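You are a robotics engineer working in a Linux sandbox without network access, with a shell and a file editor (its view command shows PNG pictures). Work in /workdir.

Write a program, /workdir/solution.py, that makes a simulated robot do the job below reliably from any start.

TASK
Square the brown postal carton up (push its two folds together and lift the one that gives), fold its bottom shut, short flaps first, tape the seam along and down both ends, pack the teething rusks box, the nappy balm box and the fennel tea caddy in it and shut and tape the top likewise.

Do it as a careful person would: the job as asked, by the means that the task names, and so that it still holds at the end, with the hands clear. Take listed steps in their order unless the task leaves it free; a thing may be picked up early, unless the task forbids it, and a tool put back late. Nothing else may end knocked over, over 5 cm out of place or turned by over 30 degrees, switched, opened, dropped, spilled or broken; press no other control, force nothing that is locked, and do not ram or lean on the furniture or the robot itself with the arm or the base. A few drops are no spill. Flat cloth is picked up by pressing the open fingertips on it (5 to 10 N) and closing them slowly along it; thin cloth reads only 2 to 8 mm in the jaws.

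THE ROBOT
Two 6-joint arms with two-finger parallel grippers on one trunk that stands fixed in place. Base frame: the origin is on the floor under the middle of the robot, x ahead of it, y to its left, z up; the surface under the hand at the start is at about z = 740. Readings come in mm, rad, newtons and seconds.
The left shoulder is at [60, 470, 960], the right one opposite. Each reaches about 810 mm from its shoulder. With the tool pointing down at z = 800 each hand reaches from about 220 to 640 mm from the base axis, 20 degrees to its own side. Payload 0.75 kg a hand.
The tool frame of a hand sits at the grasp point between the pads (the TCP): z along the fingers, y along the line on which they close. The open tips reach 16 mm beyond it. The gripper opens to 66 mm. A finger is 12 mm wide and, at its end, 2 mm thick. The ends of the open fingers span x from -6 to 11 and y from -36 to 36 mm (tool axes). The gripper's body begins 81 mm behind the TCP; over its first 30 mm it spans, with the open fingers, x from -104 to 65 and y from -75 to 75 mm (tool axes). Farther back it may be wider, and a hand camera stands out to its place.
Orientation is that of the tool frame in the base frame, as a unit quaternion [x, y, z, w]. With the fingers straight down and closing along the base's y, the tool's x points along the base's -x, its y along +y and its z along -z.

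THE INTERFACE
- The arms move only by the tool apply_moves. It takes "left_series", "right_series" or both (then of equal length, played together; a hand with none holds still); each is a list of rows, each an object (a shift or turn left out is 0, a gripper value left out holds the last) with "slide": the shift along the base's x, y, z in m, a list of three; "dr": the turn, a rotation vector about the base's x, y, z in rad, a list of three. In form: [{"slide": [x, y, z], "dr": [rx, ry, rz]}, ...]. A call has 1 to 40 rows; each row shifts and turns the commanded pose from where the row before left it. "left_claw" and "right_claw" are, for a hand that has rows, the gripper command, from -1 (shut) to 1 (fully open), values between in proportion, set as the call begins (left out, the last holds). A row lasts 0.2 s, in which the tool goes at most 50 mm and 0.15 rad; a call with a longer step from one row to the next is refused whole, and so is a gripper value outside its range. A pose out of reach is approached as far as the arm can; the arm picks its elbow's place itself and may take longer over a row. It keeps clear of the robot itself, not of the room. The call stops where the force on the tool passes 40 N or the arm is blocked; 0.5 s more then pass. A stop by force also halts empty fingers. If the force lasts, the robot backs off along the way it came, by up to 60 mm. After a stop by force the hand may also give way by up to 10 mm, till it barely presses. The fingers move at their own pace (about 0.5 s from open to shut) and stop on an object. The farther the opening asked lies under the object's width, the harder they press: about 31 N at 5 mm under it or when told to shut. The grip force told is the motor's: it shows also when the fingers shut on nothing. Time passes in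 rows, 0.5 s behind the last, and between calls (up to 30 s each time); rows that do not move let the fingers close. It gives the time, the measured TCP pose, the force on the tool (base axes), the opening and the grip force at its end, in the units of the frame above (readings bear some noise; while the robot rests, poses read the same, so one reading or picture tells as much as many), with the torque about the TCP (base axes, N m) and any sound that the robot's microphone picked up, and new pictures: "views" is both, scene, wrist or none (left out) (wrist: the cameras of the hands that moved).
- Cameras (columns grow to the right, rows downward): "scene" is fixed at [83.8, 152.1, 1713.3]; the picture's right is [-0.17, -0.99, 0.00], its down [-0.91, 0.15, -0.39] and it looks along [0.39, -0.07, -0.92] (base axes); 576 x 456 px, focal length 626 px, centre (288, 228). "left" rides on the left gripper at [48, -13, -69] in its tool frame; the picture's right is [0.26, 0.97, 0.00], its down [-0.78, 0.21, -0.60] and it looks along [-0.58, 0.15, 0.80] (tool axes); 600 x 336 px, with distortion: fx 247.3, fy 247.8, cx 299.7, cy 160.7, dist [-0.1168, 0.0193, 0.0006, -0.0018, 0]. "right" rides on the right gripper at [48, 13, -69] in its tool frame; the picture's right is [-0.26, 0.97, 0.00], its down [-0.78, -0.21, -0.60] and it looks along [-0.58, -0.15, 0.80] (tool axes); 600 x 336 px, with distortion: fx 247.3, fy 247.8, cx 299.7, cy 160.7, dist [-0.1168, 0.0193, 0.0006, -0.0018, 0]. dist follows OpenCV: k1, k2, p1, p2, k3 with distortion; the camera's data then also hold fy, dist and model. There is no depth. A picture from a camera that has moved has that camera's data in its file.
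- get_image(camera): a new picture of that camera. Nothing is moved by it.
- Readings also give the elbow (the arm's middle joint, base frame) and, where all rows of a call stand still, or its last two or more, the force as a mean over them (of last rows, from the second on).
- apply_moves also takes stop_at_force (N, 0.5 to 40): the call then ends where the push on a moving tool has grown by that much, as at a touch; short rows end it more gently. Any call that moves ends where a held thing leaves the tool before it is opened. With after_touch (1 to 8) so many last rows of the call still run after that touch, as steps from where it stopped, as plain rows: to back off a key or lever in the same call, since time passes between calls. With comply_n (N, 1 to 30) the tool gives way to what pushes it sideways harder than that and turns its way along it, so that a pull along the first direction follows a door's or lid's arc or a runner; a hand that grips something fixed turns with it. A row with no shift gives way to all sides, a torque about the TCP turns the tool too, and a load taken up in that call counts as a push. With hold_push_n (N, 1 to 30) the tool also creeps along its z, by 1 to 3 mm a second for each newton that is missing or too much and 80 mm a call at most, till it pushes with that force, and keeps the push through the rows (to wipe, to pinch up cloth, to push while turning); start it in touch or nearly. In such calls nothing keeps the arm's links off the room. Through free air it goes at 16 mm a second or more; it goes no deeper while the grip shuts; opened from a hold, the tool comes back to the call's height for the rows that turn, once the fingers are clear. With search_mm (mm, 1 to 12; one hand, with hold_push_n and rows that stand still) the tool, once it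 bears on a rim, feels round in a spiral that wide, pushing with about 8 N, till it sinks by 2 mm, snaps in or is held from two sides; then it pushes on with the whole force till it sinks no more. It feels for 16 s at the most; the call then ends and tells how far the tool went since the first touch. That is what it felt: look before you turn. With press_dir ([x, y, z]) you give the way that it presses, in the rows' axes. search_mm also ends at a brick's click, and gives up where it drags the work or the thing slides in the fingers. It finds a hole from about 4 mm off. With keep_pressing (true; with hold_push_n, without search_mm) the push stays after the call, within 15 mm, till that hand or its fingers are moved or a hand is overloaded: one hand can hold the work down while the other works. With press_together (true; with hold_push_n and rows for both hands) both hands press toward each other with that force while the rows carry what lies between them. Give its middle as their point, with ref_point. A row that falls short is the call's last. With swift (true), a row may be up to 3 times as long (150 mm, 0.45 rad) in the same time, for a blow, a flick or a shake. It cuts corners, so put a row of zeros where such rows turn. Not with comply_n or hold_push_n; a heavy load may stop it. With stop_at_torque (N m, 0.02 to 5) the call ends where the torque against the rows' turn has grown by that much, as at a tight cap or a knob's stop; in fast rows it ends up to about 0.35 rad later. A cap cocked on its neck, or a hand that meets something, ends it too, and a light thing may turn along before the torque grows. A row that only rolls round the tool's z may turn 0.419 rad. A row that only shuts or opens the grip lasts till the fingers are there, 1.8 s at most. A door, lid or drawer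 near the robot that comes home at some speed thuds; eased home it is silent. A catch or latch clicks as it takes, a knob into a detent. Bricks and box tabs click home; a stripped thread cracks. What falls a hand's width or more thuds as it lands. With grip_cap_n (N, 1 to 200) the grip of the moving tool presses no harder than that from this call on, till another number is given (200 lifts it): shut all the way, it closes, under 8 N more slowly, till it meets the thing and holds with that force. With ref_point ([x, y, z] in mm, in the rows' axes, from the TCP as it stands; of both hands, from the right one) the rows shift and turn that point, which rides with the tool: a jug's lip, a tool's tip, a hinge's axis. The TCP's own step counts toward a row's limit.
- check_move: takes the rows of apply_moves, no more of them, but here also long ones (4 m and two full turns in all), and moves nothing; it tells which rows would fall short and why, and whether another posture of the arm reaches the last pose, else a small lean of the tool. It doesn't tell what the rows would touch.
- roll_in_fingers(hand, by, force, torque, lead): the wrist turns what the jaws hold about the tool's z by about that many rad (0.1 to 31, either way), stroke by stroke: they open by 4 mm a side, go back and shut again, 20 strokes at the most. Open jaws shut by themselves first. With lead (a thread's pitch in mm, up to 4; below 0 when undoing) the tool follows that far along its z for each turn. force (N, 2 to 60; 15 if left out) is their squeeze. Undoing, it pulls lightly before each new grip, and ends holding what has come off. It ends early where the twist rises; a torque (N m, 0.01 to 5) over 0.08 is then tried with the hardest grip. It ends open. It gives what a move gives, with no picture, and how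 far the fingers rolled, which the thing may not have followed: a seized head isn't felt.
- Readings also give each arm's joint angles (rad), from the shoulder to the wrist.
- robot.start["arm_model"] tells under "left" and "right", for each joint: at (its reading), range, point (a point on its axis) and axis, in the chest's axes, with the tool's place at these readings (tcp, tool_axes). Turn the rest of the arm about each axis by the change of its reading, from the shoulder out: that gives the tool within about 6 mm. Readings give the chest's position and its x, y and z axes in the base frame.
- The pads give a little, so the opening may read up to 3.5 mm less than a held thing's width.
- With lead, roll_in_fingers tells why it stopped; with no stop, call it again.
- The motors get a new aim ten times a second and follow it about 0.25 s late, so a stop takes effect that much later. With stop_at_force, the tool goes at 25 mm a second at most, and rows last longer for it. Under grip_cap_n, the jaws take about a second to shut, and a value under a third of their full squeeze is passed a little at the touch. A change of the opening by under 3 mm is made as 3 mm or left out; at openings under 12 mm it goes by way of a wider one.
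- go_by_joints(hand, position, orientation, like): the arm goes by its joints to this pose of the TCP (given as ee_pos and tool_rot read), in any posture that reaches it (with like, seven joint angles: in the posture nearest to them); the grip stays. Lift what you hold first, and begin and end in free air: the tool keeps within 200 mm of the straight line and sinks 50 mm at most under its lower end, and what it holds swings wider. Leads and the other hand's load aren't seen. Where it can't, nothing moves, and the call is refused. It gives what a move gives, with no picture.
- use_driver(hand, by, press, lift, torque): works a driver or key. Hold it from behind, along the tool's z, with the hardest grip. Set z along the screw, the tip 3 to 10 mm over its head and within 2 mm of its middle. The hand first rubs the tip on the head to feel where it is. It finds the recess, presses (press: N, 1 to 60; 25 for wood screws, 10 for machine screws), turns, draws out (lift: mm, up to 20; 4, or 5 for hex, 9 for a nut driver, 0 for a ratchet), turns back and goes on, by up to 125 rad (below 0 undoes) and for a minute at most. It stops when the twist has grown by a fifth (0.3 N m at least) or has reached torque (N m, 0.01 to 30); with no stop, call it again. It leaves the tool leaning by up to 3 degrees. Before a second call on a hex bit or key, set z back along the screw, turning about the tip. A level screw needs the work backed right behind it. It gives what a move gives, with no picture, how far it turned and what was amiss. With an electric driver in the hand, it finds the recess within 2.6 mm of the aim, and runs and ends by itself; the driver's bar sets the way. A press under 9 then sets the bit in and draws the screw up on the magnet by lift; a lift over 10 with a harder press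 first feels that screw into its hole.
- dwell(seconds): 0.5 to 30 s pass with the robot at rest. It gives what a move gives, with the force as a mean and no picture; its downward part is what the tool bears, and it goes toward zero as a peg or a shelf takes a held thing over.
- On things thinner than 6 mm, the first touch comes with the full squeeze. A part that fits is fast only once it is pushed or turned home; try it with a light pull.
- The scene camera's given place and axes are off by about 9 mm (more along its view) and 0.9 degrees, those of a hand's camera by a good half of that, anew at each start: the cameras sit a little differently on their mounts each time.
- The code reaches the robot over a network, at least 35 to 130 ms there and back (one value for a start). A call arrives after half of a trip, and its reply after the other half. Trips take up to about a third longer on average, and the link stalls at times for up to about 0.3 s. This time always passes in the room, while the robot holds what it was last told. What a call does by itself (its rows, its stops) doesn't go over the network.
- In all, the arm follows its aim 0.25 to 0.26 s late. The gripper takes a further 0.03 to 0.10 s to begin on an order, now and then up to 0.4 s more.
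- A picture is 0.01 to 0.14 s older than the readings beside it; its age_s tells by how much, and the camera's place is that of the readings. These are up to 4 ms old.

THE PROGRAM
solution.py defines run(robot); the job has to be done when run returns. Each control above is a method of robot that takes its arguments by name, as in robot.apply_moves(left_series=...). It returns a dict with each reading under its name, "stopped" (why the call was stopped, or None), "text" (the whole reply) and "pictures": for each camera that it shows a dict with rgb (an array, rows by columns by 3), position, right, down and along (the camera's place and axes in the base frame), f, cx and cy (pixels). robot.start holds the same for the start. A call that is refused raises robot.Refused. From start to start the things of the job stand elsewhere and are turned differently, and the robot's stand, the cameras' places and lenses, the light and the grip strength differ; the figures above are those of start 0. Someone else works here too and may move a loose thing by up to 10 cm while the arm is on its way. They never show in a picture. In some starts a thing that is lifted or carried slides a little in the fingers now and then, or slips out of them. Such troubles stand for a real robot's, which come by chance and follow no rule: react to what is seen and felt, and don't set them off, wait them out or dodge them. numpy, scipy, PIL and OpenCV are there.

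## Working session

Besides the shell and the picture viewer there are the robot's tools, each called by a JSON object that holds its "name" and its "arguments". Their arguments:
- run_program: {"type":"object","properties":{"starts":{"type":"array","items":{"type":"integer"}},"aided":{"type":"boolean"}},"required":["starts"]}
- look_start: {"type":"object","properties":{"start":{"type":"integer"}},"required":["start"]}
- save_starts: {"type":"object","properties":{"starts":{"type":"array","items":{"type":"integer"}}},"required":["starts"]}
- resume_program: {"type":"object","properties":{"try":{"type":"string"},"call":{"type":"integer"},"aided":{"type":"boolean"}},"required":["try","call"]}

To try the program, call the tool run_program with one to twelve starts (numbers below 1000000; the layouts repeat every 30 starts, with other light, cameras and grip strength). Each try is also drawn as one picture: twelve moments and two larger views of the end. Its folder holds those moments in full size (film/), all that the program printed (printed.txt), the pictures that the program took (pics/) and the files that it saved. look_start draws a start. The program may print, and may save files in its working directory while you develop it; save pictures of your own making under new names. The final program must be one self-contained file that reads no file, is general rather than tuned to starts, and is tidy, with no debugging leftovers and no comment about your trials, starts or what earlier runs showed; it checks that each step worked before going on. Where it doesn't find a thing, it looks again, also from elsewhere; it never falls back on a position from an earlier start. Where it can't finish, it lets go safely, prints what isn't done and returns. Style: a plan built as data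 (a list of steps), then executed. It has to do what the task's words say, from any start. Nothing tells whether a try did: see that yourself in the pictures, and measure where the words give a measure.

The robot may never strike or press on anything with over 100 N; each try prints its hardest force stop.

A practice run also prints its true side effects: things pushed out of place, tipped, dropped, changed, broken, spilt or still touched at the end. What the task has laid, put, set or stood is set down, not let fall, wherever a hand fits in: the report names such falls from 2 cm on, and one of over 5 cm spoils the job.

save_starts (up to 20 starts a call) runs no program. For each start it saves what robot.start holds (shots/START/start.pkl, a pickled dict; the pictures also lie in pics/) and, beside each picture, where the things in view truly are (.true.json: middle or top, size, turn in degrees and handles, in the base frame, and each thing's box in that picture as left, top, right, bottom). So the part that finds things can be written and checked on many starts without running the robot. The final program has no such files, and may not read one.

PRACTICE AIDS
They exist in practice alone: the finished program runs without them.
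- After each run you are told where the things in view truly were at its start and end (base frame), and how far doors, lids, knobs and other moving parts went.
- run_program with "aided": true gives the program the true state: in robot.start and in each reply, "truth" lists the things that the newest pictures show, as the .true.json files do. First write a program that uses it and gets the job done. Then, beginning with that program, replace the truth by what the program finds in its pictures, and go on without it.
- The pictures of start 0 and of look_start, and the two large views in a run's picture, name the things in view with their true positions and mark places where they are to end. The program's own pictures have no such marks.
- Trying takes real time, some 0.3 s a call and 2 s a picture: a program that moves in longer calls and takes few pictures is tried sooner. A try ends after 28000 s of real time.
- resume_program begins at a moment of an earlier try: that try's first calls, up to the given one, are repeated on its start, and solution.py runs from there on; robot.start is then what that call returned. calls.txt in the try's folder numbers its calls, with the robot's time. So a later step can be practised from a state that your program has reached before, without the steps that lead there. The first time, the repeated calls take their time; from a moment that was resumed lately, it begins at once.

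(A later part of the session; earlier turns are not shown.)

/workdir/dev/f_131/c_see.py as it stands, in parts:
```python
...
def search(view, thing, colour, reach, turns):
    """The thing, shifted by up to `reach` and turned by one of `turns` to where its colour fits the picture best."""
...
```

```bash
cd /workdir && head -3 runs/137_start57/calls.txt; awk '$1>=612 && $1<=623' runs/137_start57/calls.txt | tr '\n' ';'; echo; sed -n '/^611 T/,/^631/p' runs/137_start57/log.txt | grep '!!' | cut -c1-120; awk '$1>=882 && $1<=888 || $1>=1025 && $1<=1031' runs/137_start57/moves.txt | grep " r "; echo; python3 - <<'E'
import glob,re,numpy as np
for f in sorted(glob.glob('/workdir/runs/1[0-3]*/moves.txt')):
    for l in open(f):
        m=re.search(r'e\[(.*?)\] ([\d.]+)',l)
        if m:
            e=np.linalg.norm([float(x) for x in m.group(1).split()])
            if e>45 or float(m.group(2))>14: print(f.split('/')[-2],l.strip())
E
```

```text
1 4.4 s apply_moves
2 4.5 s get_image
3 4.6 s get_image
612 1114.7 s apply_moves;613 1114.8 s get_image;614 1114.9 s get_image;615 1115.0 s get_image;616 1118.4 s dwell;617 1119.5 s apply_moves;618 1122.3 s apply_moves;619 1126.5 s apply_moves;620 1131.1 s apply_moves;621 1136.9 s apply_moves;622 1138.3 s apply_moves;623 1140.5 s apply_moves;
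!! joints right [87 -136 938] [81 4 165 174 72 -76] [83 2 165 176 70 -72]
!! joints right [190 -320 1104] [51 -8 175 144 72 -64] [-18 -40 145 71 104 34]
!! joints right [424 -436 1030] [-11 30 136 86 83 -47] [-24 16 106 66 102 29]
884 r [139 -95 1032] e[93.4 187. -65.4] 14.6 F[2 6 4] w25.2
885 r [510 -239 948] e[86.5 182.3 -73.8] 17.9 F[-1 0 0] w21.8
887 r [395 -406 764] e[2.7 3.5 8.4] 2.1 F[1 -1 2] w21.8
888 r [394 -405 764] e[2.4 4.2 7.9] 2.2 F[1 0 2] w52.7
1027 r [136 -94 1034] e[91.1 186.8 -64.9] 15.3 F[1 7 2] w25.5
1028 r [515 -242 944] e[91.3 179.6 -78.2] 17.6 F[0 -1 0] w21.8
1030 r [398 -393 785] e[6.5 15.5 28.6] 4.3 F[0 -2 3] w21.8
1031 r [397 -394 783] e[5.4 14.9 27.4] 4.1 F[-1 0 1] w52.7

112_start158 178 r [430 -505 860] e[13.6 -1.8 60.3] 2.7 F[2 1 4] w59.7
112_start158 182 r [400 -500 796] e[4.5 2.3 51. ] 2.3 F[1 1 4] w59.7
112_start158 183 r [401 -499 942] e[5.3 3.3 47.2] 2.3 F[0 -1 -6] w59.7
112_start158 190 r [431 -507 867] e[12.3 -1.4 66.4] 3.1 F[3 -2 3] w59.7
112_start158 192 r [415 -501 834] e[19. 2.3 47.1] 2.6 F[5 -1 1] w59.7
112_start158 194 r [403 -501 802] e[6.7 3.2 56.5] 2.6 F[2 0 4] w59.7
112_start158 195 r [400 -501 948] e[3.2 2.8 53. ] 3.2 F[0 0 -7] w59.7
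112_start158 196 r [400 -501 949] e[3.5 3.2 53.7] 3.2 F[0 0 -5] w65.6
112_start158 197 r [294 -335 1038] e[4.5 4.5 53.6] 3.1 F[7 3 5] w65.6
112_start158 202 r [435 -508 876] e[13.3 -0.2 76.3] 3.7 F[2 1 4] w59.7
112_start158 204 r [425 -506 854] e[27.1 -1.1 66.9] 3.4 F[2 0 4] w59.7
112_start158 206 r [416 -503 831] e[18.9 2.2 86.4] 2.8 F[2 -1 4] w59.7
112_start158 207 r [418 -502 978] e[20.7 3.2 83. ] 3.3 F[0 0 -6] w59.7
112_start158 211 r [418 -502 970] e[20.1 3.4 74.7] 3.1 F[12 -1 1] w59.7
112_start158 212 r [417 -502 970] e[20. 3.4 74.7] 3.1 F[12 -1 2] w59.7
112_start158 213 l [283 -69 999] e[-6.9 8.6 -77.8] 5.6 F[-3 16 -4] w65.9
112_start158 240 r [434 -505 869] e[12. -0.4 68.7] 3.4 F[2 0 4] w59.7
112_start158 242 r [422 -502 847] e[24.2 0.2 59.7] 3.0 F[3 0 3] w59.7
112_start158 244 r [409 -500 814] e[10.6 2.9 68.5] 2.5 F[2 -1 2] w59.7
112_start158 245 r [410 -499 962] e[12. 3.4 67.3] 2.7 F[1 0 -5] w59.7
112_start158 246 r [411 -499 955] e[12.4 3.2 59.7] 2.8 F[11 0 1] w65.6
112_start158 247 r [301 -336 1040] e[11. 3.4 56.4] 2.5 F[7 4 2] w65.6
112_start158 252 r [437 -504 891] e[13.8 2.7 90.6] 3.0 F[-9 1 -1] w59.7
112_start158 254 r [431 -503 870] e[31.5 0.9 82.8] 3.2 F[4 0 2] w59.7
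112_start158 256 r [425 -502 848] e[25.6 2.2 103.1] 2.6 F[1 0 3] w59.7
112_start158 257 r [427 -502 995] e[27.4 2. 100.4] 2.9 F[0 0 -6] w59.7
112_start158 258 r [426 -502 989] e[26.4 1.8 93.6] 3.0 F[11 -1 2] w65.6
112_start158 259 r [313 -338 1076] e[23.4 2.1 91.8] 3.3 F[8 4 5] w65.6
112_start158 264 r [442 -504 902] e[17.4 2.6 102.3] 3.1 F[-4 1 0] w59.7
112_start158 266 r [435 -504 881] e[34.9 0.8 93.7] 3.2 F[6 -1 1] w59.7
112_start158 268 r [428 -503 860] e[27.8 1.6 115.1] 3.0 F[1 -1 4] w59.7
112_start158 269 r [432 -504 1009] e[31.5 1. 113.9] 2.9 F[0 -1 -6] w59.7
112_start158 273 r [431 -503 1001] e[30.2 2.1 106.3] 3.0 F[13 -1 2] w59.7
112_start158 274 r [431 -503 1001] e[30. 2.2 106.3] 3.0 F[12 -2 3] w59.7
112_start158 275 r [435 -502 1140] e[25.7 3.3 65.3] 3.8 F[-14 0 -11] w59.7
112_start158 277 r [378 -284 1086] e[17.7 6.4 42.5] 3.4 F[10 5 5] w65.6
113_start158 405 r [530 -455 803] e[125.1 -55.6 3.1] 1.1 F[5 1 6] w20.0
113_start158 406 r [514 -451 932] e[109.9 -51.6 -17.3] 4.0 F[1 0 -7] w19.7
113_start158 407 r [448 -414 956] e[42.8 -14.9 5.6] 0.9 F[9 1 -1] w65.9
118_start158 216 r [286 -406 842] e[31.9 12.1 -92.7] 0.5 F[3 -2 -10] w65.9
120_start158 214 r [287 -407 844] e[32.4 11.1 -91.6] 0.3 F[4 -1 -7] w65.9
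126_start158 273 r [432 -118 917] e[-0.9 23.9 46.2] 5.9 F[-5 -1 38] w23.5
128_start186 362 r [114 -83 1096] e[52.3 1.7 48.1] 14.9 F[5 -1 2] w21.6
128_start186 366 r [111 -82 1085] e[69.8 1.7 83.1] 19.7 F[4 -2 2] w21.6
128_start186 370 r [108 -82 1081] e[84.7 1.7 113.1] 23.9 F[0 0 3] w21.6
128_start186 374 r [102 -82 1077] e[88. 3.1 140.9] 31.1 F[-2 -1 7] w21.6
128_start186 378 r [107 -85 1067] e[93. 1.5 131.6] 34.9 F[4 2 0] w21.8
128_start186 382 r [106 -82 1067] e[92.7 2.3 131.5] 35.5 F[-2 2 -2] w21.8
128_start186 386 r [111 -83 1067] e[98. 1.7 131. ] 36.7 F[-2 5 -3] w22.1
128_start186 392 r [88 -144 1087] e[30.4 136.9 -25.9] 11.2 F[2 8 -3] w22.4
135_start57 210 r [455 -367 955] e[153. -30. -35.5] 53.9 F[3 -1 -3] w65.6
135_start57 213 r [453 -366 957] e[61. 11.1 -63.7] 53.6 F[3 -2 -2] w65.6
135_start57 216 r [443 -382 958] e[180.6 56.2 -61.4] 50.4 F[8 1 -3] w65.6
135_start57 219 r [435 -109 1111] e[79.5 99.4 40.1] 57.3 F[-4 -2 -2] w65.6
135_start57 222 r [339 -104 1053] e[-125.9 184.4 2.4] 57.8 F[4 -1 1] w65.6
135_start57 225 r [292 -107 1017] e[-167.7 351.1 -39.2] 78.7 F[9 -12 8] w64.6
135_start57 228 r [406 -341 1206] e[164.9 200.7 184.2] 63.5 F[6 1 4] w65.6
135_start57 233 r [270 -481 1069] e[36.1 66.2 54.3] 18.2 F[-3 0 -4] w65.6
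135_start57 234 r [270 -481 1069] e[36.2 66.1 54.5] 18.3 F[-3 0 -3] w65.6
135_start57 235 r [272 -483 1130] e[38.1 64.5 55.5] 18.3 F[-2 1 -5] w65.6
135_start57 238 r [518 -404 1244] e[212.3 -66.8 244.2] 90.2 F[0 0 2] w65.6
135_start57 240 r [505 -398 1216] e[109.3 -20.1 186.9] 85.1 F[8 1 1] w65.6
135_start57 242 r [503 -398 1212] e[237.6 39.8 184. ] 84.4 F[8 1 1] w65.6
135_start57 244 r [502 -398 1210] e[136.6 -180.1 132.1] 84.3 F[8 2 2] w65.6
135_start57 246 r [508 -353 1089] e[30.9 -53.9 43.8] 25.8 F[-8 -3 -6] w65.6
137_start57 618 r [131 -192 944] e[-60.2 111.6 -157.7] 34.1 F[3 6 -15] w27.5
137_start57 619 r [360 -309 873] e[-65.8 111.2 -154.5] 36.9 F[-6 0 6] w21.8
137_start57 884 r [139 -95 1032] e[93.4 187. -65.4] 14.6 F[2 6 4] w25.2
137_start57 885 r [510 -239 948] e[86.5 182.3 -73.8] 17.9 F[-1 0 0] w21.8
137_start57 1027 r [136 -94 1034] e[91.1 186.8 -64.9] 15.3 F[1 7 2] w25.5
137_start57 1028 r [515 -242 944] e[91.3 179.6 -78.2] 17.6 F[0 -1 0] w21.8
```

```bash
cd /workdir; ls dev dev/f; wc -l dev/f/*.py; cat dev/f/b_arm.py
```

```text
dev:
B
FILES
G
L
LS
R
RP
S
TP
aud.py
aud2.py
aud_a.pkl
aud_b.pkl
aud_c.pkl
build.sh
cfg.py
dry.py
e1.py
e2.py
e3.py
e4.py
e5.py
e6.py
e7.py
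ed.py
ends.py
f
f_079
f_083
f_085
f_090
f_095
f_096
f_103
f_108
f_123
f_131
far.py
fe.py
fg.py
fitj.py
fitk.py
fl.py
fo.py
fo_old.py
ft.py
gaps.py
geo.py
gun.py
hs.py
hs2.py
ld.py
lib0.py
lib1.py
m.py
moved.py
near.py
near2.py
o.py
ov.py
ov_079.py
peek_example.py
pk.py
plot.py
rp.py
see.py
sheet.py
slips.py
sol_dev_108.py
solution_085.py
solution_final_133.py
sq.py
sq_old.py
st.py
t1.py
t10.py
t10b.py
t11.py
t2.py
t3.py
t4.py
t5.py
t6.py
t7.py
t8.py
t9.py
t_cal.py
t_fing.py
t_goods.py
t_gun.py
t_held.py
tail.py
tail2.py
tc.py
tp.py
vt.py

dev/f:
a_base.py
b_arm.py
c_see.py
d_models.py
e_eyes.py
g_carton.py
h_things.py
i_plan.py
   99 dev/f/a_base.py
  289 dev/f/b_arm.py
  312 dev/f/c_see.py
  115 dev/f/d_models.py
  150 dev/f/e_eyes.py
  594 dev/f/g_carton.py
  400 dev/f/h_things.py
   71 dev/f/i_plan.py
 2030 total
# ---------------------------------------------------------------- moving the arms

TO_ELBOW, FOREARM, TO_TCP, TO_TIP, REACH = vec(59.55, 0, 300), 300.0, 199.7, 16.0, 600.0
STIFFNESS = vec(80, 220, 180, 25, 40, 15)
PLAY = np.radians([0.13, 0.25, 0.23, 0.2, 0.15, 0.17])
PLAY_PER_GIVE = vec(0, 0.5, 0.3, 0, 0, 0.2)
OPEN = 66.0

Arm = namedtuple("Arm", "position axes jacobian elbow wrist")
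Pose = namedtuple("Pose", "position axes force", defaults=[ZERO])
Load = namedtuple("Load", "weight centre contact", defaults=[0, ZERO, ZERO])
BASE = Pose(ZERO, np.eye(3))


def tip_at(point, axes, force=ZERO):
    """The pose that has the fingertips at this point, pushing with this force."""
    return Pose(point - TO_TIP * axes[:, 2], axes, force)


def moved(pose, shift):
    return pose._replace(position=pose.position + shift)


def between(one, other, t):
    return Pose(mix(one.position, other.position, t), slerp(one.axes, other.axes, t), mix(one.force, other.force, t))


def listed(path):
    return path if isinstance(path, list) else [path]


def within(frame, poses):
    """A pose, or a list of poses, that is given in a frame, in the base's axes."""
    if isinstance(poses, list):
        return [within(frame, pose) for pose in poses]
    return Pose(frame.position + frame.axes @ poses.position, frame.axes @ poses.axes, frame.axes @ poses.force)


def points_in(frame, points):
    return frame.position + np.asarray(points) @ frame.axes.T


def inverted(frame):
    return Pose(-frame.axes.T @ frame.position, frame.axes.T)


def both(pose, *waypoints):
    """A path for each hand: pose(side, *waypoint), where side is 1 on the left and -1 on the right."""
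    return {hand: [pose(side, *waypoint) for waypoint in waypoints or [()]] for hand, side in HANDS.items()}


def shoulder(hand):
    return vec(60, 470 * HANDS[hand], 960)


def forward(hand, q):
    """Where an arm's parts are at these joint angles."""
    side, base = -HANDS[hand], shoulder(hand)
    waist = from_rotvec(side * q[0] * Z)
    elbow = base + waist @ from_rotvec(q[1] * Y) @ TO_ELBOW
    forearm = waist @ from_rotvec((q[1] + q[2]) * Y)
    wrist = elbow + FOREARM * forearm[:, 2]
    rolled = forearm @ from_rotvec(side * q[3] * Z)
    axes = rolled @ from_rotvec(q[4] * Y) @ from_rotvec(side * q[5] * Z)
    position = wrist + TO_TCP * axes[:, 2]
    hinges = vec(side * Z, waist[:, 1], waist[:, 1], side * forearm[:, 2], rolled[:, 1], side * axes[:, 2])
    levers = position - vec(base, base, elbow, wrist, wrist, wrist)
    return Arm(position, axes, np.c_[np.cross(hinges, levers) / 1000, hinges].T, elbow, wrist)


def inverse(hand, pose, near=None):
    """The joint angles for a pose of the tool: those nearest to `near`, or those with the wrist unwound."""
    side, upper = -HANDS[hand], np.linalg.norm(TO_ELBOW)
    to_wrist = pose.position - TO_TCP * pose.axes[:, 2] - shoulder(hand)
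    cosine = (to_wrist @ to_wrist - upper ** 2 - FOREARM ** 2) / (2 * upper * FOREARM)
    if cosine > 1.02:
        raise Trouble(f"the {hand} hand can't reach {pose.position.round()}")
    bend, crook = np.arccos(min(cosine, 1)), np.arctan2(TO_ELBOW[0], TO_ELBOW[2])
    waist = np.arctan2(to_wrist[1], to_wrist[0])
    lean = np.arctan2(np.hypot(*to_wrist[:2]), to_wrist[2])
    lean -= np.arctan2(FOREARM * np.sin(bend), upper + FOREARM * np.cos(bend))
    M = (from_rotvec(waist * Z) @ from_rotvec((lean + bend) * Y)).T @ pose.axes
    q = vec(side * waist, lean - crook, bend + crook, side * np.arctan2(M[1, 2], M[0, 2]),
            np.arccos(np.clip(M[2, 2], -1, 1)), side * np.arctan2(M[2, 1], -M[2, 0]))
    if near is None:
        return q
    postures = [q, q * vec(1, 1, 1, 1, -1, 1) + vec(0, 0, 0, np.pi, 0, np.pi)]
    postures = [near + wrap(posture - near, 2 * np.pi) for posture in postures]
    return min(postures, key=lambda posture: np.abs(posture - near).sum())


def in_reach(hand, pose, leeway=25):
    """The pose, drawn toward the shoulder by up to `leeway` where the arm is too short for it."""
    to_wrist = pose.position - TO_TCP * pose.axes[:, 2] - shoulder(hand)
    return moved(pose, -np.clip(np.linalg.norm(to_wrist) - REACH, 0, leeway) * unit(to_wrist))


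def sag(arm, hand):
    """How far the soft joints give under the arm's own weight."""
    def lever(point, pivot, joint):
        return np.cross(point - pivot, Z) @ arm.jacobian[3:, joint] / 1000

    return np.radians([0, lever(1.1 * arm.elbow + 1.2 * arm.wrist + 0.5 * arm.position, 2.8 * shoulder(hand), 1),
                       lever(0.4 * arm.wrist + 1.2 * arm.position, 1.6 * arm.elbow, 2),
                       2.2 * lever(arm.position, arm.wrist, 3), 1.2 * lever(arm.position, arm.wrist, 4), 0])


def strain(arm, force, point):
    """How far the joints must be driven on for a point of the tool to exert this force."""
    return arm.jacobian.T @ np.r_[force, np.cross(arm.axes @ point, force) / 1000] / STIFFNESS


class Hand:
    """One arm. `reading` is where its tool is read to be, `pose` where it is given the joints' `offsets`, and `goal`
    where it should be. `aim` is what the motors are told, which lies beyond the goal by as much as the joints give
    under weight, friction and the wanted push."""

    def __init__(self, name, readings):
        self.name = name
        self.offsets, self.slack = np.zeros((2, 6))
        self.read(readings)
        self.load, self.holds = Load(), False
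        self.goal = self.pose
        self.aim = self.aims([self.goal])[0]

    def read(self, readings):
        self.reading = Pose(vec(*readings[f"{self.name}_ee_pos"]),
                            Rotation.from_quat(readings[f"{self.name}_tool_rot"]).as_matrix())
        self.angles = np.delete(readings[f"{self.name}_joint angles"], 2)
        self.force = vec(*readings[f"{self.name}_force"])
        self.opening = readings[f"{self.name}_grip_width"]
        self.correct(self.offsets)

    def correct(self, offsets):
        self.offsets, self.joints = offsets, self.angles + offsets
        told, true = forward(self.name, self.angles), forward(self.name, self.joints)
        self.pose = Pose(self.reading.position + true.position - told.position,
                         true.axes @ told.axes.T @ self.reading.axes)
        self.tip = self.pose.position + TO_TIP * self.pose.axes[:, 2]

    def aims(self, poses):
        q, driven, aims = self.joints, None, []
        for pose in [self.goal] + poses:
            q = inverse(self.name, pose, q)
            arm = forward(self.name, q)
            push = strain(arm, pose.force, self.load.contact)
            if driven is not None:
                self.slack = np.clip(self.slack + np.degrees(q + push - driven) / 0.15, -1, 1)
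                give = push + sag(arm, self.name) + strain(arm, self.load.weight * Z, self.load.centre)
                give += (PLAY + PLAY_PER_GIVE * abs(give)) * self.slack
                aims.append(Pose(*forward(self.name, q + give - self.offsets)[:2]))
            driven = q + push
        return aims

    def row(self, aim):
        slide, turn = aim.position - self.aim.position, to_rotvec(aim.axes @ self.aim.axes.T)
        slide = np.round(slide * 49 / max(49, np.linalg.norm(slide)), 1)
        turn = np.round(turn * 0.147 / max(0.147, np.linalg.norm(turn)), 3)
        self.aim = Pose(self.aim.position + slide, from_rotvec(turn) @ self.aim.axes)
        return {"slide": np.round(slide / 1000, 4).tolist(), "dr": turn.tolist()}

    def miss(self):
        return self.pose.position - self.goal.position

    def trim(self, gain=0.7, along=None):
        """Has the next move make up for the miss of the last one, which must not be due to a touch."""
        miss = self.miss()
        if along is None:
            turn = from_rotvec(gain * to_rotvec(self.pose.axes @ self.goal.axes.T))
            self.aim = Pose(self.aim.position + gain * miss, turn @ self.aim.axes)
        else:
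            self.aim = moved(self.aim, gain * (miss @ along) * along)


class Arms:
    """Both arms. Paths are given as left=... and right=..., each a pose or a list of poses in the given frame."""

    def __init__(self, robot):
        self.robot = robot
        self.hands = {name: Hand(name, robot.start) for name in HANDS}
        self.left, self.right = self.hands.values()
        self.heard = ""

    def note(self, reply):
        for hand in self.hands.values():
            hand.read(reply)
        self.heard += str(reply.get("heard") or "")
        return reply

    def go(self, frame=BASE, speed=30, turn=0.11, rest=1, options=None, **paths):
        """Follows the paths together, at most `speed` mm and `turn` rad a row, and rests for some rows."""
        paths = {name: within(frame, listed(path)) for name, path in paths.items()}
        poses = {name: [self.hands[name].goal] for name in paths}
        for k in range(max(map(len, paths.values()))):
            legs = {name: (poses[name][-1], path[min(k, len(path) - 1)]) for name, path in paths.items()}
            count = max(max(np.linalg.norm(b.position - a.position) / speed,
                            np.linalg.norm(b.force - a.force) / min(3, 0.4 * speed),
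                            np.linalg.norm(to_rotvec(b.axes @ a.axes.T)) / turn, 1) for a, b in legs.values())
            for name, leg in legs.items():
                poses[name] += [between(*leg, t) for t in np.linspace(0, 1, 1 + int(np.ceil(count)))[1:]]
        aims = {name: self.hands[name].aims(row[1:] + row[-1:] * rest) for name, row in poses.items()}
        for name, row in poses.items():
            self.hands[name].goal = row[-1]
        self.heard = ""
        self.play(aims, options or {})

    def play(self, aims, options):
        """Sends the rows. A stop slackens both arms; after a harmless one they take up their way again. A load at
        arm's length can read as a push, and open fingers that shift on the card as a thing let go."""
        stops = 0
        while any(aims.values()):
            rows = {f"{name}_series": [self.hands[name].row(aim) for aim in row[:40]] for name, row in aims.items()}
            why = self.note(self.robot.apply_moves(**rows, **options))["stopped"]
            if not why:
                aims = {name: row[40:] for name, row in aims.items()}
                continue
            stops += 1
            reached = int((re.findall(r"row (\d+)", why) or [1])[0])
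            left_over = max(1, len(next(iter(aims.values()))) - reached + 1)
            for name, hand in self.hands.items():
                row = aims.get(name, [hand.aim] * left_over)[-left_over:]
                aims[name] = [between(hand.reading, row[0], t) for t in np.linspace(0, 1, 6)[1:]] + row
                hand.aim = hand.reading
            if "left the tool" in why:
                allowed = 0 if self.left.holds or self.right.holds else 3
            else:
                allowed = 1 if self.right.load.weight else 0
            if stops > allowed:
                for hand in self.hands.values():
                    hand.goal = hand.pose
                raise Trouble(why)

    def fly(self, frame=BASE, speed=30, **paths):
        """Follows paths that end in free air."""
        paths = {name: [in_reach(name, pose) for pose in within(frame, listed(path))] for name, path in paths.items()}
        self.go(speed=speed, **paths)
        for name in paths:
            self.hands[name].trim()

    def unwind(self, hand):
        """Turns a wrist back that has turned over on a way close by its straight posture."""
        if hand.angles[4] < 0 and abs(hand.angles[3]) > np.pi / 2:
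            self.note(self.robot.go_by_joints(hand=hand.name, position=hand.aim.position.tolist(),
                                              orientation=Rotation.from_matrix(hand.aim.axes).as_quat().tolist(),
                                              like=np.insert(inverse(hand.name, hand.aim), 2, 0).tolist()))

    def swing(self, frame=BASE, **paths):
        """Goes through free air to the paths' ends by turning each joint evenly."""
        for name in paths:
            self.unwind(self.hands[name])
        ends = {name: (inverse(name, self.hands[name].goal, self.hands[name].joints),
                       inverse(name, in_reach(name, within(frame, listed(path)[-1])))) for name, path in paths.items()}
        shares = np.linspace(0, 1, 2 + int(max(np.abs(b - a).max() for a, b in ends.values()) / 0.2))[1:]
        self.fly(**{name: [Pose(*forward(name, mix(*end, t))[:2]) for t in shares] for name, end in ends.items()})

    def grip(self, force=200, **openings):
        """Sets the fingers' opening; 0 shuts them, with at most this force."""
        options = {f"{name}_claw": min(1.0, 2 * opening / OPEN - 1) for name, opening in openings.items()}
        hands = {name: self.hands[name] for name in openings}
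        for hand in hands.values():
            hand.holds = False
        self.go(rest=3 if force == 200 else 7, options={**options, "grip_cap_n": force},
                **{name: hand.goal for name, hand in hands.items()})
        for name, hand in hands.items():
            hand.holds = openings[name] == 0 and hand.opening > 0.3

    def touch(self, frame, **paths):
        """Lowers the hands in small steps until they stop following; gives how far above the paths' ends that was."""
        poses = {name: within(frame, listed(path)[-1]) for name, path in paths.items()}
        step, height, heights = 2.5, 7.0, {}
        self.go(speed=5, **{name: moved(pose, height * Z) for name, pose in poses.items()})
        free = {name: (self.hands[name].miss()[2], self.hands[name].force[2]) for name in poses}
        while len(heights) < len(poses):
            height -= step
            if height < -18:
                raise Trouble("the fingers met nothing")
            before = {name: self.hands[name].pose.position[2] for name in poses if name not in heights}
            self.go(speed=4, **{name: moved(poses[name], height * Z) for name in before})
            for name, was in before.items():
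                hand, (miss, force) = self.hands[name], free[name]
                z = hand.pose.position[2]
                if hand.force[2] - force > 12 or (was - z < 0.2 * step and hand.miss()[2] - miss > 3):
                    heights[name] = z - poses[name].position[2]
        return heights

    def wait(self, seconds):
        self.note(self.robot.dwell(seconds=seconds))
```

```bash
cd /workdir; cat dev/f/h_things.py; diff -r dev/f dev/f_131 | head -200
```

```text
# ---------------------------------------------------------------- picking things up

LOOKOUTS = ((290, 340, 1000), (380, 380, 1030), (250, 440, 1030), (350, 220, 1080), (470, 300, 1060),
            (470, 470, 1060), (230, 550, 1030))


def sightings(job, name, *rests):
    """Looks for a thing with a hand's camera, from one place after another."""
    side = HANDS[name]
    job.arms.grip(**{name: OPEN})
    for x, y, z in LOOKOUTS:
        job.arms.swing(**{name: Pose(vec(x, side * y, z), DOWN)})
        seen = job.eyes.thing(name, [thing._replace(x=x + 140, y=side * y) for thing in rests], 220)
        if seen:
            yield seen


def close_in(job, name, thing, grasp, opening, least, leeway=8):
    """Finds a thing and lowers the open fingers round it. At the looks on the way the share `least` of its outline must
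    show, and it must keep its place within `leeway`. Gives the thing as it lies."""
    arms, backward = job.arms, grasp.axes[:, 0] * vec(1, 1, 0)
    for _ in range(3):
        seen = next(sightings(job, name, thing), None)
        check(seen, f"the {thing.name} isn't to be seen")
        thing = seen
        arms.grip(**{name: opening})
        for move, above, back, more in ((arms.swing, 130, 45, 17), (arms.fly, 55, 25, 0), (arms.fly, 42, 0, 0)):
            move(thing.site(), **{name: moved(grasp, above * Z + back * backward)})
            seen = job.eyes.thing(name, [thing], 110, least)
            if not seen or np.hypot(seen.x - thing.x, seen.y - thing.y) > leeway + more:
                break
            thing = seen
        else:
            arms.go(thing.site(), 8, **{name: grasp})
            if arms.hands[name].miss()[2] < 7:
                return thing
        arms.fly(thing.site(), **{name: moved(grasp, 150 * Z)})
    raise Trouble(f"the fingers don't get round the {thing.name}")


# ---------------------------------------------------------------- packing

FLOOR = 747.0


def pack(job, good, height, width, grasp, turn, spots):
    """Carries one of the goods into the carton, lowers it at the first of `spots` and shoves it on to the second.
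    `grasp` is how deep the fingers take it, how far they lean and how far they are off its middle."""
    arms, (depth, lean, off) = job.arms, grasp
    grasp = tip_at(vec(off, 0, height - depth), rot(Y, lean) @ axes_zx(-Z, -X))
    if good.name in job.brought and not any(sightings(job, "left", good)):
        return
    good = close_in(job, "left", good, grasp, width + 18, least=0.24)
    arms.grip(15, left=0)

    def set_down(frame):
        arms.go(frame, 4, left=[moved(grasp, 6 * Z), moved(grasp, -2 * Z)])
        arms.grip(left=width + 12)
        job.carried = None

    def put_back():
        here, over = arms.left.goal, within(good.site(), moved(grasp, 200 * Z))
        arms.fly(speed=15, left=[here._replace(position=at_height(here.position, over.position[2])), over])
        arms.fly(good.site(), 15, left=moved(grasp, 20 * Z))
        set_down(good.site())

    def check_grip():
        check(abs(arms.left.opening - width) < 9, f"the {good.name} isn't in the fingers")

    def inside(spot, above=0):
        frame = within(job.carton.site(), Pose(vec(*spot, 0), rot(Z, turn - 90)))
        return frame._replace(position=at_height(frame.position, FLOOR + above))

    check_grip()
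    arms.go(good.site(), 8, left=moved(grasp, 30 * Z))
    job.carried = Carried("left", put_back)
    lifted, over = moved(good.site(), 156 * Z), inside(spots[0], 198)
    passing = Pose(over.position + 200 * Y, slerp(lifted.axes, over.axes, 0.6))
    arms.fly(speed=25, left=[within(frame, grasp) for frame in (lifted, passing)])
    job.look()
    job.brought.add(good.name)
    arms.fly(inside(spots[0], 198), 25, left=grasp)
    check_grip()
    arms.fly(inside(spots[0], 50), 15, left=grasp)
    arms.go(inside(spots[0]), 6, rest=2, left=grasp)
    slid = max(0, arms.left.miss()[2] - 2)
    check(slid < depth, f"the {good.name} doesn't go down")
    grasp = moved(grasp, slid * Z)
    arms.go(speed=6, left=[within(frame, grasp) for frame in (inside(spots[0], 8), inside(spots[1], 6))])
    check(np.linalg.norm(arms.left.miss()) < 9 and job.stays(), f"the {good.name} doesn't get to its spot")
    check_grip()
    set_down(inside(spots[1]))
    way_out = inside(spots[1], 30), inside(mix(vec(*spots[1]), vec(*spots[0]), 0.4), 70), inside(spots[1], 160)
    arms.fly(speed=15, left=[within(frame, grasp) for frame in way_out])
    top = points_in(inside(spots[1]), [(x, y, height) for x in range(-14, 15, 4) for y in range(-14, 15, 4)])
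    card = job.eyes.colour_at("left", "kraft", top)[0]
    arms.fly(moved(inside(spots[1], 183), 200 * Y), left=grasp)
    check((card < 0.7).sum() >= (card > 0.7).sum() / 3, f"the {good.name} isn't to be seen in the carton")


# ---------------------------------------------------------------- taping

ROLLER, ROLLER_RADIUS, GUN_WEIGHT, GUN_CENTRE = vec(142.5, -51.5, 0), 12.0, 3.5, vec(20, 0, 0)
SLIP_NOISE, SLIP_ALLOWED = np.repeat([2, 4], 3), vec(10, 6, 20, 12, 12, 12)


def gun_load(weight):
    return Load(weight, *[GUN_GRIP.axes.T @ (point - GUN_GRIP.position) for point in (GUN_CENTRE, ROLLER)])


def nose_down(pitch):
    return rot(Y, pitch) @ rot(X, 90)


def raising(gun, slip):
    """The grip's path that rears the lying gun up on its nose, so that its weight never twists it in the fingers."""
    _, turn, _, along, _, deep = slip - np.clip(slip, -SLIP_NOISE, SLIP_NOISE)
    lying, grip = gun.site(), Pose(GUN_GRIP.position - vec(along, 0, deep), rot(Y, -turn) @ GUN_GRIP.axes)
    roller, reared = lying.position + lying.axes @ ROLLER, rot(Z, min(5, gun.yaw)) @ nose_down(66)
    path = []
    for t in np.linspace(0, 1, 13):
        axes = slerp(lying.axes, reared, t)
        flat = axes[2, 2]
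        height = TABLE + 29 * flat + ROLLER_RADIUS * np.sqrt(max(0, 1 - flat ** 2)) + 150 * max(0, 0.6 - flat)
        nose = at_height(roller - 110 * t * lying.axes[:, 0], height)
        path.append(within(Pose(nose - axes @ ROLLER, axes), grip))
    return path


def check_handle(job):
    check(14 < job.arms.right.opening < 34, "the tape gun's handle isn't in the fingers")


def take_gun(job):
    arms = job.arms
    gun = close_in(job, "right", GUN, GUN_GRIP, 53, least=0.38)
    job.gun_place, job.gun_slip, job.gun_astray = job.gun_place or gun, np.zeros(6), True
    arms.grip(right=0)
    check_handle(job)
    job.carried = Carried("right", lambda: lay_gun_down(job))
    arms.go(speed=12, turn=0.06, right=raising(gun, job.gun_slip)[1:])
    check_handle(job)
    arms.right.load = gun_load(GUN_WEIGHT)


def lay_gun_down(job):
    arms, path = job.arms, raising(job.gun_place, job.gun_slip)[::-1]
    job.carried = Carried("right", lambda: lay_gun_down(job))
    arms.go(speed=20, right=[moved(path[0], 60 * Z), path[0]])
    arms.right.load = gun_load(2)
    arms.go(speed=10, turn=0.06, rest=2, right=path[1:])
    arms.right.load, job.carried = Load(), None
    arms.grip(right=53)
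    arms.fly(speed=20, right=moved(path[-1], 130 * Z))


TURNING_SPOT = vec(440, -400, 0)
# For each roll at which a fallen gun rests: the roll and pitch from which it drops into the next better rest.
TIPPED = {180: {"roll": 265, "pitch": 8}, -90: {"roll": -32, "pitch": -3}}


def range_of(point):
    return np.linalg.norm((point - shoulder("right"))[:2])


def is_far(gun):
    return range_of(points_in(gun.site(), -60 * X)) > 500


def gap_to(carton, point):
    return np.linalg.norm(np.maximum(0, np.abs(points_in(inverted(carton.site()), point)[:2]) - (LONG, WIDE)))


def is_cramped(gun, carton):
    return gap_to(carton, points_in(gun.site(), -60 * X)) < 100


def roll_of(gun):
    return corners_of(gun.parts()[1:2])


def find_gun(job):
    """A sighting counts only if the roll is in view, and one from afar only if a look from nearer confirms it."""
    for gun in sightings(job, "right", *GUN_RESTS):
        if is_far(gun):
            job.arms.swing(right=in_reach("right", Pose(vec(gun.x - 150, gun.y + 20, 1050), DOWN), 200))
            gun = job.eyes.thing("right", [gun], 60)
        if gun and np.isfinite(job.eyes.colour_at("right", "orange", roll_of(gun))).mean() > 0.5:
            return gun
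    raise Trouble("the tape gun isn't to be seen")


def shove_gun(job, gun):
    """With the fingertips on its roll: draws the gun into the open, or there pushes a standing one onto its plate."""
    def tips(shift, above, force=0):
        point = at_height(roll.mean(0), roll[:, 2].max() + above) + shift
        lean = rot(X, 35 * ramp(gap_to(job.carton, point), 130, 60)) @ rot(Y, -40 * ramp(range_of(point), 530, 650))
        return tip_at(point, lean @ DOWN, -force * Z)

    arms, roll = job.arms, roll_of(gun)
    first, last, level, push = ZERO, TURNING_SPOT - vec(gun.x, gun.y, 0), 0, 8
    if gun.roll == -90 and not is_cramped(gun, job.carton):
        first, last, level, push = 55 * gun.site().axes[:, 1], -45 * gun.site().axes[:, 1], -25, 0
    arms.grip(right=20)
    arms.fly(speed=15, right=[tips(first, 100), tips(first, 25)])
    arms.go(speed=6, right=[tips(first, level), tips(first, level, push), tips(last, level, push), tips(last, level)])
    arms.fly(speed=15, right=tips(last, 150))


def drag_gun(job, gun):
    """Drags it by its handle, as far as one grip allows: round toward its heading, on by a quarter toward lying on its
    plate, or back to its place."""
    def on_table(gun):
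        return moved(within(gun.site(), gun.tilt()), (TABLE + 1 - corners_of(gun.parts())[:, 2].min()) * Z)

    arms, backward = job.arms, abs(wrap(gun.yaw)) > 115
    grasp = Pose(gun.tilt().axes @ vec(-60, -18, 0), GUN_GRIP.axes @ rot(Z, 180 * backward))
    gun = close_in(job, "right", gun, grasp, 60, least=0.38, leeway=14)
    arms.grip(right=0)
    check(14 < arms.right.opening < 40, "the tape gun's handle isn't in the fingers")
    gun = gun._replace(yaw=wrap(gun.yaw))
    turned = gun._replace(x=TURNING_SPOT[0], y=TURNING_SPOT[1], yaw=55 * np.sign(gun.yaw) if backward else -20)
    end = turned if backward else turned._replace(**TIPPED[gun.roll]) if gun.roll else job.gun_place
    states = np.r_[np.linspace(gun[-5:], turned[-5:], 12), np.linspace(turned[-5:], end[-5:], 12)]
    grip = within(inverted(gun.tilt()), grasp)
    arms.go(speed=10, turn=0.08, rest=2, right=[within(on_table(Thing(*gun[:-5], *state)), grip) for state in states])
    arms.grip(right=OPEN)
    pointing_down = arms.right.goal._replace(axes=end.site().axes @ grasp.axes)
    arms.fly(speed=12, right=[pointing_down, moved(pointing_down, 130 * Z)])


def tidy_gun(job):
    """A gun that slid in the fingers, or out of them, is brought back to its place."""
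    moves = 0
    while job.gun_astray:
        gun = find_gun(job)
        job.gun_astray = gun.roll != 0 or not is_near(gun, *job.gun_place[-3:], 30, 15)
        if job.gun_astray:
            moves += 1
            check(moves < 8, "the tape gun isn't back in its place")
            (shove_gun if is_far(gun) or is_cramped(gun, job.carton) else drag_gun)(job, gun)


class Taping:
    """Leads the gun's roller over the carton. A waypoint is the roller's place along the seam and above the flaps, the
    gun's pitch, the push along the seam and upward, its place to the left, and a further twist of the hand against the
    handle. After each move a look tells where the roller truly is."""

    def __init__(self, job):
        self.job, self.arms = job, job.arms
        self.shift, self.skew, self.twist = ZERO, ZERO, 0
        self.roller, self.last, self.sounds, self.laid = None, None, "", False
        job.carried = Carried("right", self.break_off)

    def site(self):
        return moved(self.job.carton.site(), 5.25 * Z)

    def pose(self, along, above, pitch, push=(0, 0), aside=0, twist=0):
        axes, force = from_rotvec(self.skew) @ nose_down(pitch), vec(push[0], 0, push[1])
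        moment = np.cross(axes @ (ROLLER - GUN_GRIP.position), force)
        moment += np.cross(axes @ (GUN_CENTRE - GUN_GRIP.position), 2 * Z)
        give = rot(Z, moment @ axes[:, 2] / 110 + twist)
        position = vec(along, aside, above) + self.shift + axes @ (GUN_GRIP.position - ROLLER)
        return Pose(position, axes @ give @ GUN_GRIP.axes, force)

    def go(self, *waypoints, speed=4, free=(0, 0)):
        """`free` tells whether nothing holds the roller along the seam, and up and down, so that a miss that way can
        be made up for. Gives whether tape was heard to run."""
        check(self.laid or "snap" not in self.sounds, "the tape parted on the way")
        self.last = waypoints[-1]
        self.arms.go(self.site(), speed, rest=2, right=[self.pose(*waypoint) for waypoint in waypoints])
        job, heard = self.job, self.arms.heard
        self.sounds += heard
        check_handle(job)
        gun, job.carton, job.gun_slip = job.eyes.held_gun(job.carton, job.gun_slip, carried=speed > 10)
        gun = within(inverted(self.site()), gun)
        self.roller = gun.position + gun.axes @ ROLLER
        along, above, pitch, *rest = waypoints[-1]
        wanted = vec(along, rest[1] if len(rest) > 1 else 0, above)
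        self.shift = self.shift - vec(0.8 * free[0], 0.6, 0.8 * free[1]) * (self.roller - wanted)
        self.skew = self.skew + 0.4 * vec(1, all(free), 1) * to_rotvec(nose_down(pitch) @ gun.axes.T)
        return "rip" in heard

    def on_wall(self, end, above, pitch, force, down=0):
        """The waypoint that presses the roller on the far (1) or the near (-1) end wall."""
        return 135 * end, above, pitch, (-force * end, -down), 0, -self.twist * end

    def twist_more(self, end):
        """The handle pries weak fingers apart, and they bear the push that the tape needs only at a greater angle."""
        self.twist += 2.5
        check(self.twist < 21, f"the tape doesn't take on the {end} end")

    def approach(self):
        """Gives whether the handle still sits well in the fingers."""
        self.go((160, 50, 56, (0, 0), -120), speed=25, free=(1, 1))
        return (abs(self.job.gun_slip) < SLIP_ALLOWED).all()

    def far_end(self):
        self.go((160, 40, 56), speed=20, free=(1, 1))
        self.go((158, 10, 56), (158, -44, 58), speed=8, free=(1, 1))
        self.go((150, -46, 58), speed=8, free=(1, 1))
        self.go((140, -46, 60, (-1, 0)), self.on_wall(1, -46, 77, 3))
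        while "rip" not in self.sounds:
            self.twist_more("far")
            self.go(self.on_wall(1, -46, 77, 3.5))
        self.go(self.on_wall(1, -46, 77, 5.5), self.on_wall(1, -28, 77, 5.5))
        for force in (5.5, 7, 8.5):
            if self.go(self.on_wall(1, -6, 75, force)):
                break

    def top(self):
        push = (-1.5, -8)
        self.go((135, -6, 72), (139, 6, 66), (132, 20, 66))
        self.go((108, 20, 66), free=(1, 1))
        self.go((104, 12, 66), (102, 11, 66, push))
        self.go((78, 11, 66, push))
        hold_aside(self.job)
        along = 78
        while self.roller[0] > -105:
            along -= min(30, self.roller[0] + 110)
            check(along > -150, "the roller doesn't get along the seam")
            self.go((along, 11, 66, push))
        return along

    def near_end(self, along):
        self.go((along, 11, 66), (self.roller[0] - 8, 19, 58), (-132, 18, 40), (-143, 8, 28), free=(1, 1))
        above, force = -11, 6
        self.go((-142, above, 28), free=(1, 1))
        if abs(self.roller[2] - above) > 3:
            self.go((-142, above, 28), free=(1, 1))
        while not self.go((-135, above, 28), self.on_wall(-1, above, 28, force)):
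            force += 0.5
            self.twist_more("near")
        check(self.roller[2] < 0, "the roller slipped off the near end")
        taped_to = self.roller[2]
        while self.roller[2] > -41 or taped_to > -36:
            above, force = above - np.clip(self.roller[2] + 43, -5, 13), force + 1.5
            check(force < 17, "the tape doesn't run down the near end")
            if self.go(self.on_wall(-1, above, 28, force, 1)):
                taped_to = self.roller[2]
        self.laid = True
        self.go((-135, above, 28), (-150, above, 30), (-157, 6, 38))
        self.go((-165, 60, 45), speed=8)
        self.go((-100, 85, 60, (0, 0), -200), speed=20)
        check("snap" in self.sounds, "the tape wasn't cut")

    def break_off(self):
        """Takes the gun off the carton from wherever it is, which cuts the tape, and lays it down."""
        along, above, pitch = self.last[:3]
        along, above = (160 * np.sign(along), above) if abs(along) > LONG else (along, max(above, 20))
        way = (along, above, min(pitch, 60)), (along, 80, min(pitch + 20, 56)), (along, 85, 56, (0, 0), -200)
        self.arms.go(speed=8, right=[in_reach("right", within(self.site(), self.pose(*each)), 200) for each in way])
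        lay_gun_down(self.job)


BESIDE_SEAM = rot(X, -40) @ axes_zx(-Z, -Y)


def hold_aside(job):
    """Once the tape holds the far end, the left hand moves out of the gun's way and presses the left flap."""
    arms, site = job.arms, job.carton.site()
    arms.go(site, 5, rest=0, left=tip_at(vec(-70, 0, 9), HOLDING))
    arms.fly(site, 20, left=[tip_at(vec(-82, 3, 24), HOLDING), tip_at(vec(-90, 110, 50), HOLDING),
                             tip_at(vec(-20, 110, 50), BESIDE_SEAM), tip_at(vec(-10, 62, 25), BESIDE_SEAM)])
    arms.go(site, 4, rest=2, left=[tip_at(vec(-10, 56, 9), BESIDE_SEAM, -force * Z) for force in (0, 15)])


def tape_seam(job):
    for grips_left in (2, 1, 0):
        tidy_gun(job)
        take_gun(job)
        taping = Taping(job)
        if taping.approach() or not grips_left:
            break
        lay_gun_down(job)
    taping.far_end()
    taping.near_end(taping.top())


def put_gun_away(job):
    arms, site = job.arms, job.carton.site()
    if job.carried:
        arms.go(site, 5, rest=0, left=tip_at(vec(-10, 56, 9), BESIDE_SEAM))
        arms.fly(site, 20, left=[tip_at(vec(-10, out, above), BESIDE_SEAM) for out, above in ((62, 40), (170, 120))])
        lay_gun_down(job)
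    tidy_gun(job)


def check_tape(job):
    """All along the seam, and well down the near end, the tape must show, more orange than the card on either side."""
    arms, site = job.arms, job.look().site()
    lines = [points_in(site, [(along, aside, 5) for along in range(-110, 111, 10)]) for aside in (-50, -12, 12, 50)]
    right, *tape, left = job.eyes.colour_at("scene", "orange", *lines)
    check((np.minimum(*tape) < np.fmin(left, right) + 0.15).sum() < 4, "the tape doesn't cover the seam")
    arms.grip(right=OPEN)
    arms.swing(right=CLEAR["right"])
    arms.swing(site, right=Pose(vec(-165, -13, 100), DOWN))
    lines = [points_in(site, [(-123.5, aside, -down) for down in range(15, 41, 5)]) for aside in (-40, -12, 12, 40)]
    right, *tape, left = job.eyes.colour_at("right", "orange", *lines)
    check((np.maximum(*tape) < np.fmin(left, right) + 0.15).sum() < 4, "the tape doesn't reach down the near end")
diff -r dev/f/b_arm.py dev/f_131/b_arm.py
240,246d239
<     def unwind(self, hand):
<         """Turns a wrist back that has turned over on a way close by its straight posture."""
<         if hand.angles[4] < 0 and abs(hand.angles[3]) > np.pi / 2:
<             self.note(self.robot.go_by_joints(hand=hand.name, position=hand.aim.position.tolist(),
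<                                               orientation=Rotation.from_matrix(hand.aim.axes).as_quat().tolist(),
<                                               like=np.insert(inverse(hand.name, hand.aim), 2, 0).tolist()))
< 
249,250d241
<         for name in paths:
<             self.unwind(self.hands[name])
diff -r dev/f/e_eyes.py dev/f_131/e_eyes.py
134c134
<                   for turn in range(-24, 25, 6)]
---
>                   for turn in range(-18, 19, 6)]
diff -r dev/f/h_things.py dev/f_131/h_things.py
131c131
<     check(14 < job.arms.right.opening < 34, "the tape gun's handle isn't in the fingers")
---
>     check(14 < job.arms.right.opening < 32, "the tape gun's handle isn't in the fingers")
246,247c246
<     gun's pitch, the push along the seam and upward, its place to the left, and a further twist of the hand against the
<     handle. After each move a look tells where the roller truly is."""
---
>     gun's pitch, and the push along the seam and upward. After each move a look tells where the roller truly is."""
251c250
<         self.shift, self.skew, self.twist = ZERO, ZERO, 0
---
>         self.shift, self.twist = np.zeros((2, 3))
258,259c257,258
<     def pose(self, along, above, pitch, push=(0, 0), aside=0, twist=0):
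<         axes, force = from_rotvec(self.skew) @ nose_down(pitch), vec(push[0], 0, push[1])
---
>     def pose(self, along, above, pitch, push=(0, 0), aside=0):
>         axes, force = from_rotvec(self.twist) @ nose_down(pitch), vec(push[0], 0, push[1])
262c261
<         give = rot(Z, moment @ axes[:, 2] / 110 + twist)
---
>         give = rot(Z, moment @ axes[:, 2] / 110)
280,281c279,280
<         self.shift = self.shift - vec(0.8 * free[0], 0.6, 0.8 * free[1]) * (self.roller - wanted)
<         self.skew = self.skew + 0.4 * vec(1, all(free), 1) * to_rotvec(nose_down(pitch) @ gun.axes.T)
---
>         self.shift -= vec(0.8 * free[0], 0.6, 0.8 * free[1]) * (self.roller - wanted)
>         self.twist += 0.4 * vec(1, all(free), 1) * to_rotvec(nose_down(pitch) @ gun.axes.T)
284,292d282
<     def on_wall(self, end, above, pitch, force, down=0):
<         """The waypoint that presses the roller on the far (1) or the near (-1) end wall."""
<         return 135 * end, above, pitch, (-force * end, -down), 0, -self.twist * end
< 
<     def twist_more(self, end):
<         """The handle pries weak fingers apart, and they bear the push that the tape needs only at a greater angle."""
<         self.twist += 2.5
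<         check(self.twist < 21, f"the tape doesn't take on the {end} end")
< 
302c292,293
<         self.go((140, -46, 60, (-1, 0)), self.on_wall(1, -46, 77, 3))
---
>         pitch, force = 77, 3
>         self.go((140, -46, 60, (-1, 0)), (135, -46, pitch, (-force, 0)))
304,308c295,301
<             self.twist_more("far")
<             self.go(self.on_wall(1, -46, 77, 3.5))
<         self.go(self.on_wall(1, -46, 77, 5.5), self.on_wall(1, -28, 77, 5.5))
<         for force in (5.5, 7, 8.5):
<             if self.go(self.on_wall(1, -6, 75, force)):
---
>             pitch, force = pitch + 1, force + 1
>             check(force < 9, "the tape doesn't take on the far end")
>             self.go((135, -46, pitch, (-force, 0)))
>         force = max(force + 0.8, 5.5)
>         self.go((135, -46, pitch, (-force, 0)), (135, -28, pitch, (-force, 0)))
>         for harder in (0, 1.5, 3):
>             if self.go((135, -6, pitch - 2, (-force - harder, 0))):
331,333c324,326
<         while not self.go((-135, above, 28), self.on_wall(-1, above, 28, force)):
<             force += 0.5
<             self.twist_more("near")
---
>         while not self.go((-135, above, 28), (-135, above, 28, (force, 0))):
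>             force += 1.5
>             check(force < 12, "the tape doesn't take on the near end")
339c332
<             if self.go(self.on_wall(-1, above, 28, force, 1)):
---
>             if self.go((-135, above, 28, (force, -1))):
351c344
<         way = (along, above, min(pitch, 60)), (along, 80, min(pitch + 20, 56)), (along, 85, 56, (0, 0), -200)
---
>         way = (along, above, pitch), (along, 80, mix(pitch, 60, 0.6)), (along, 85, 60, (0, 0), -200)
```

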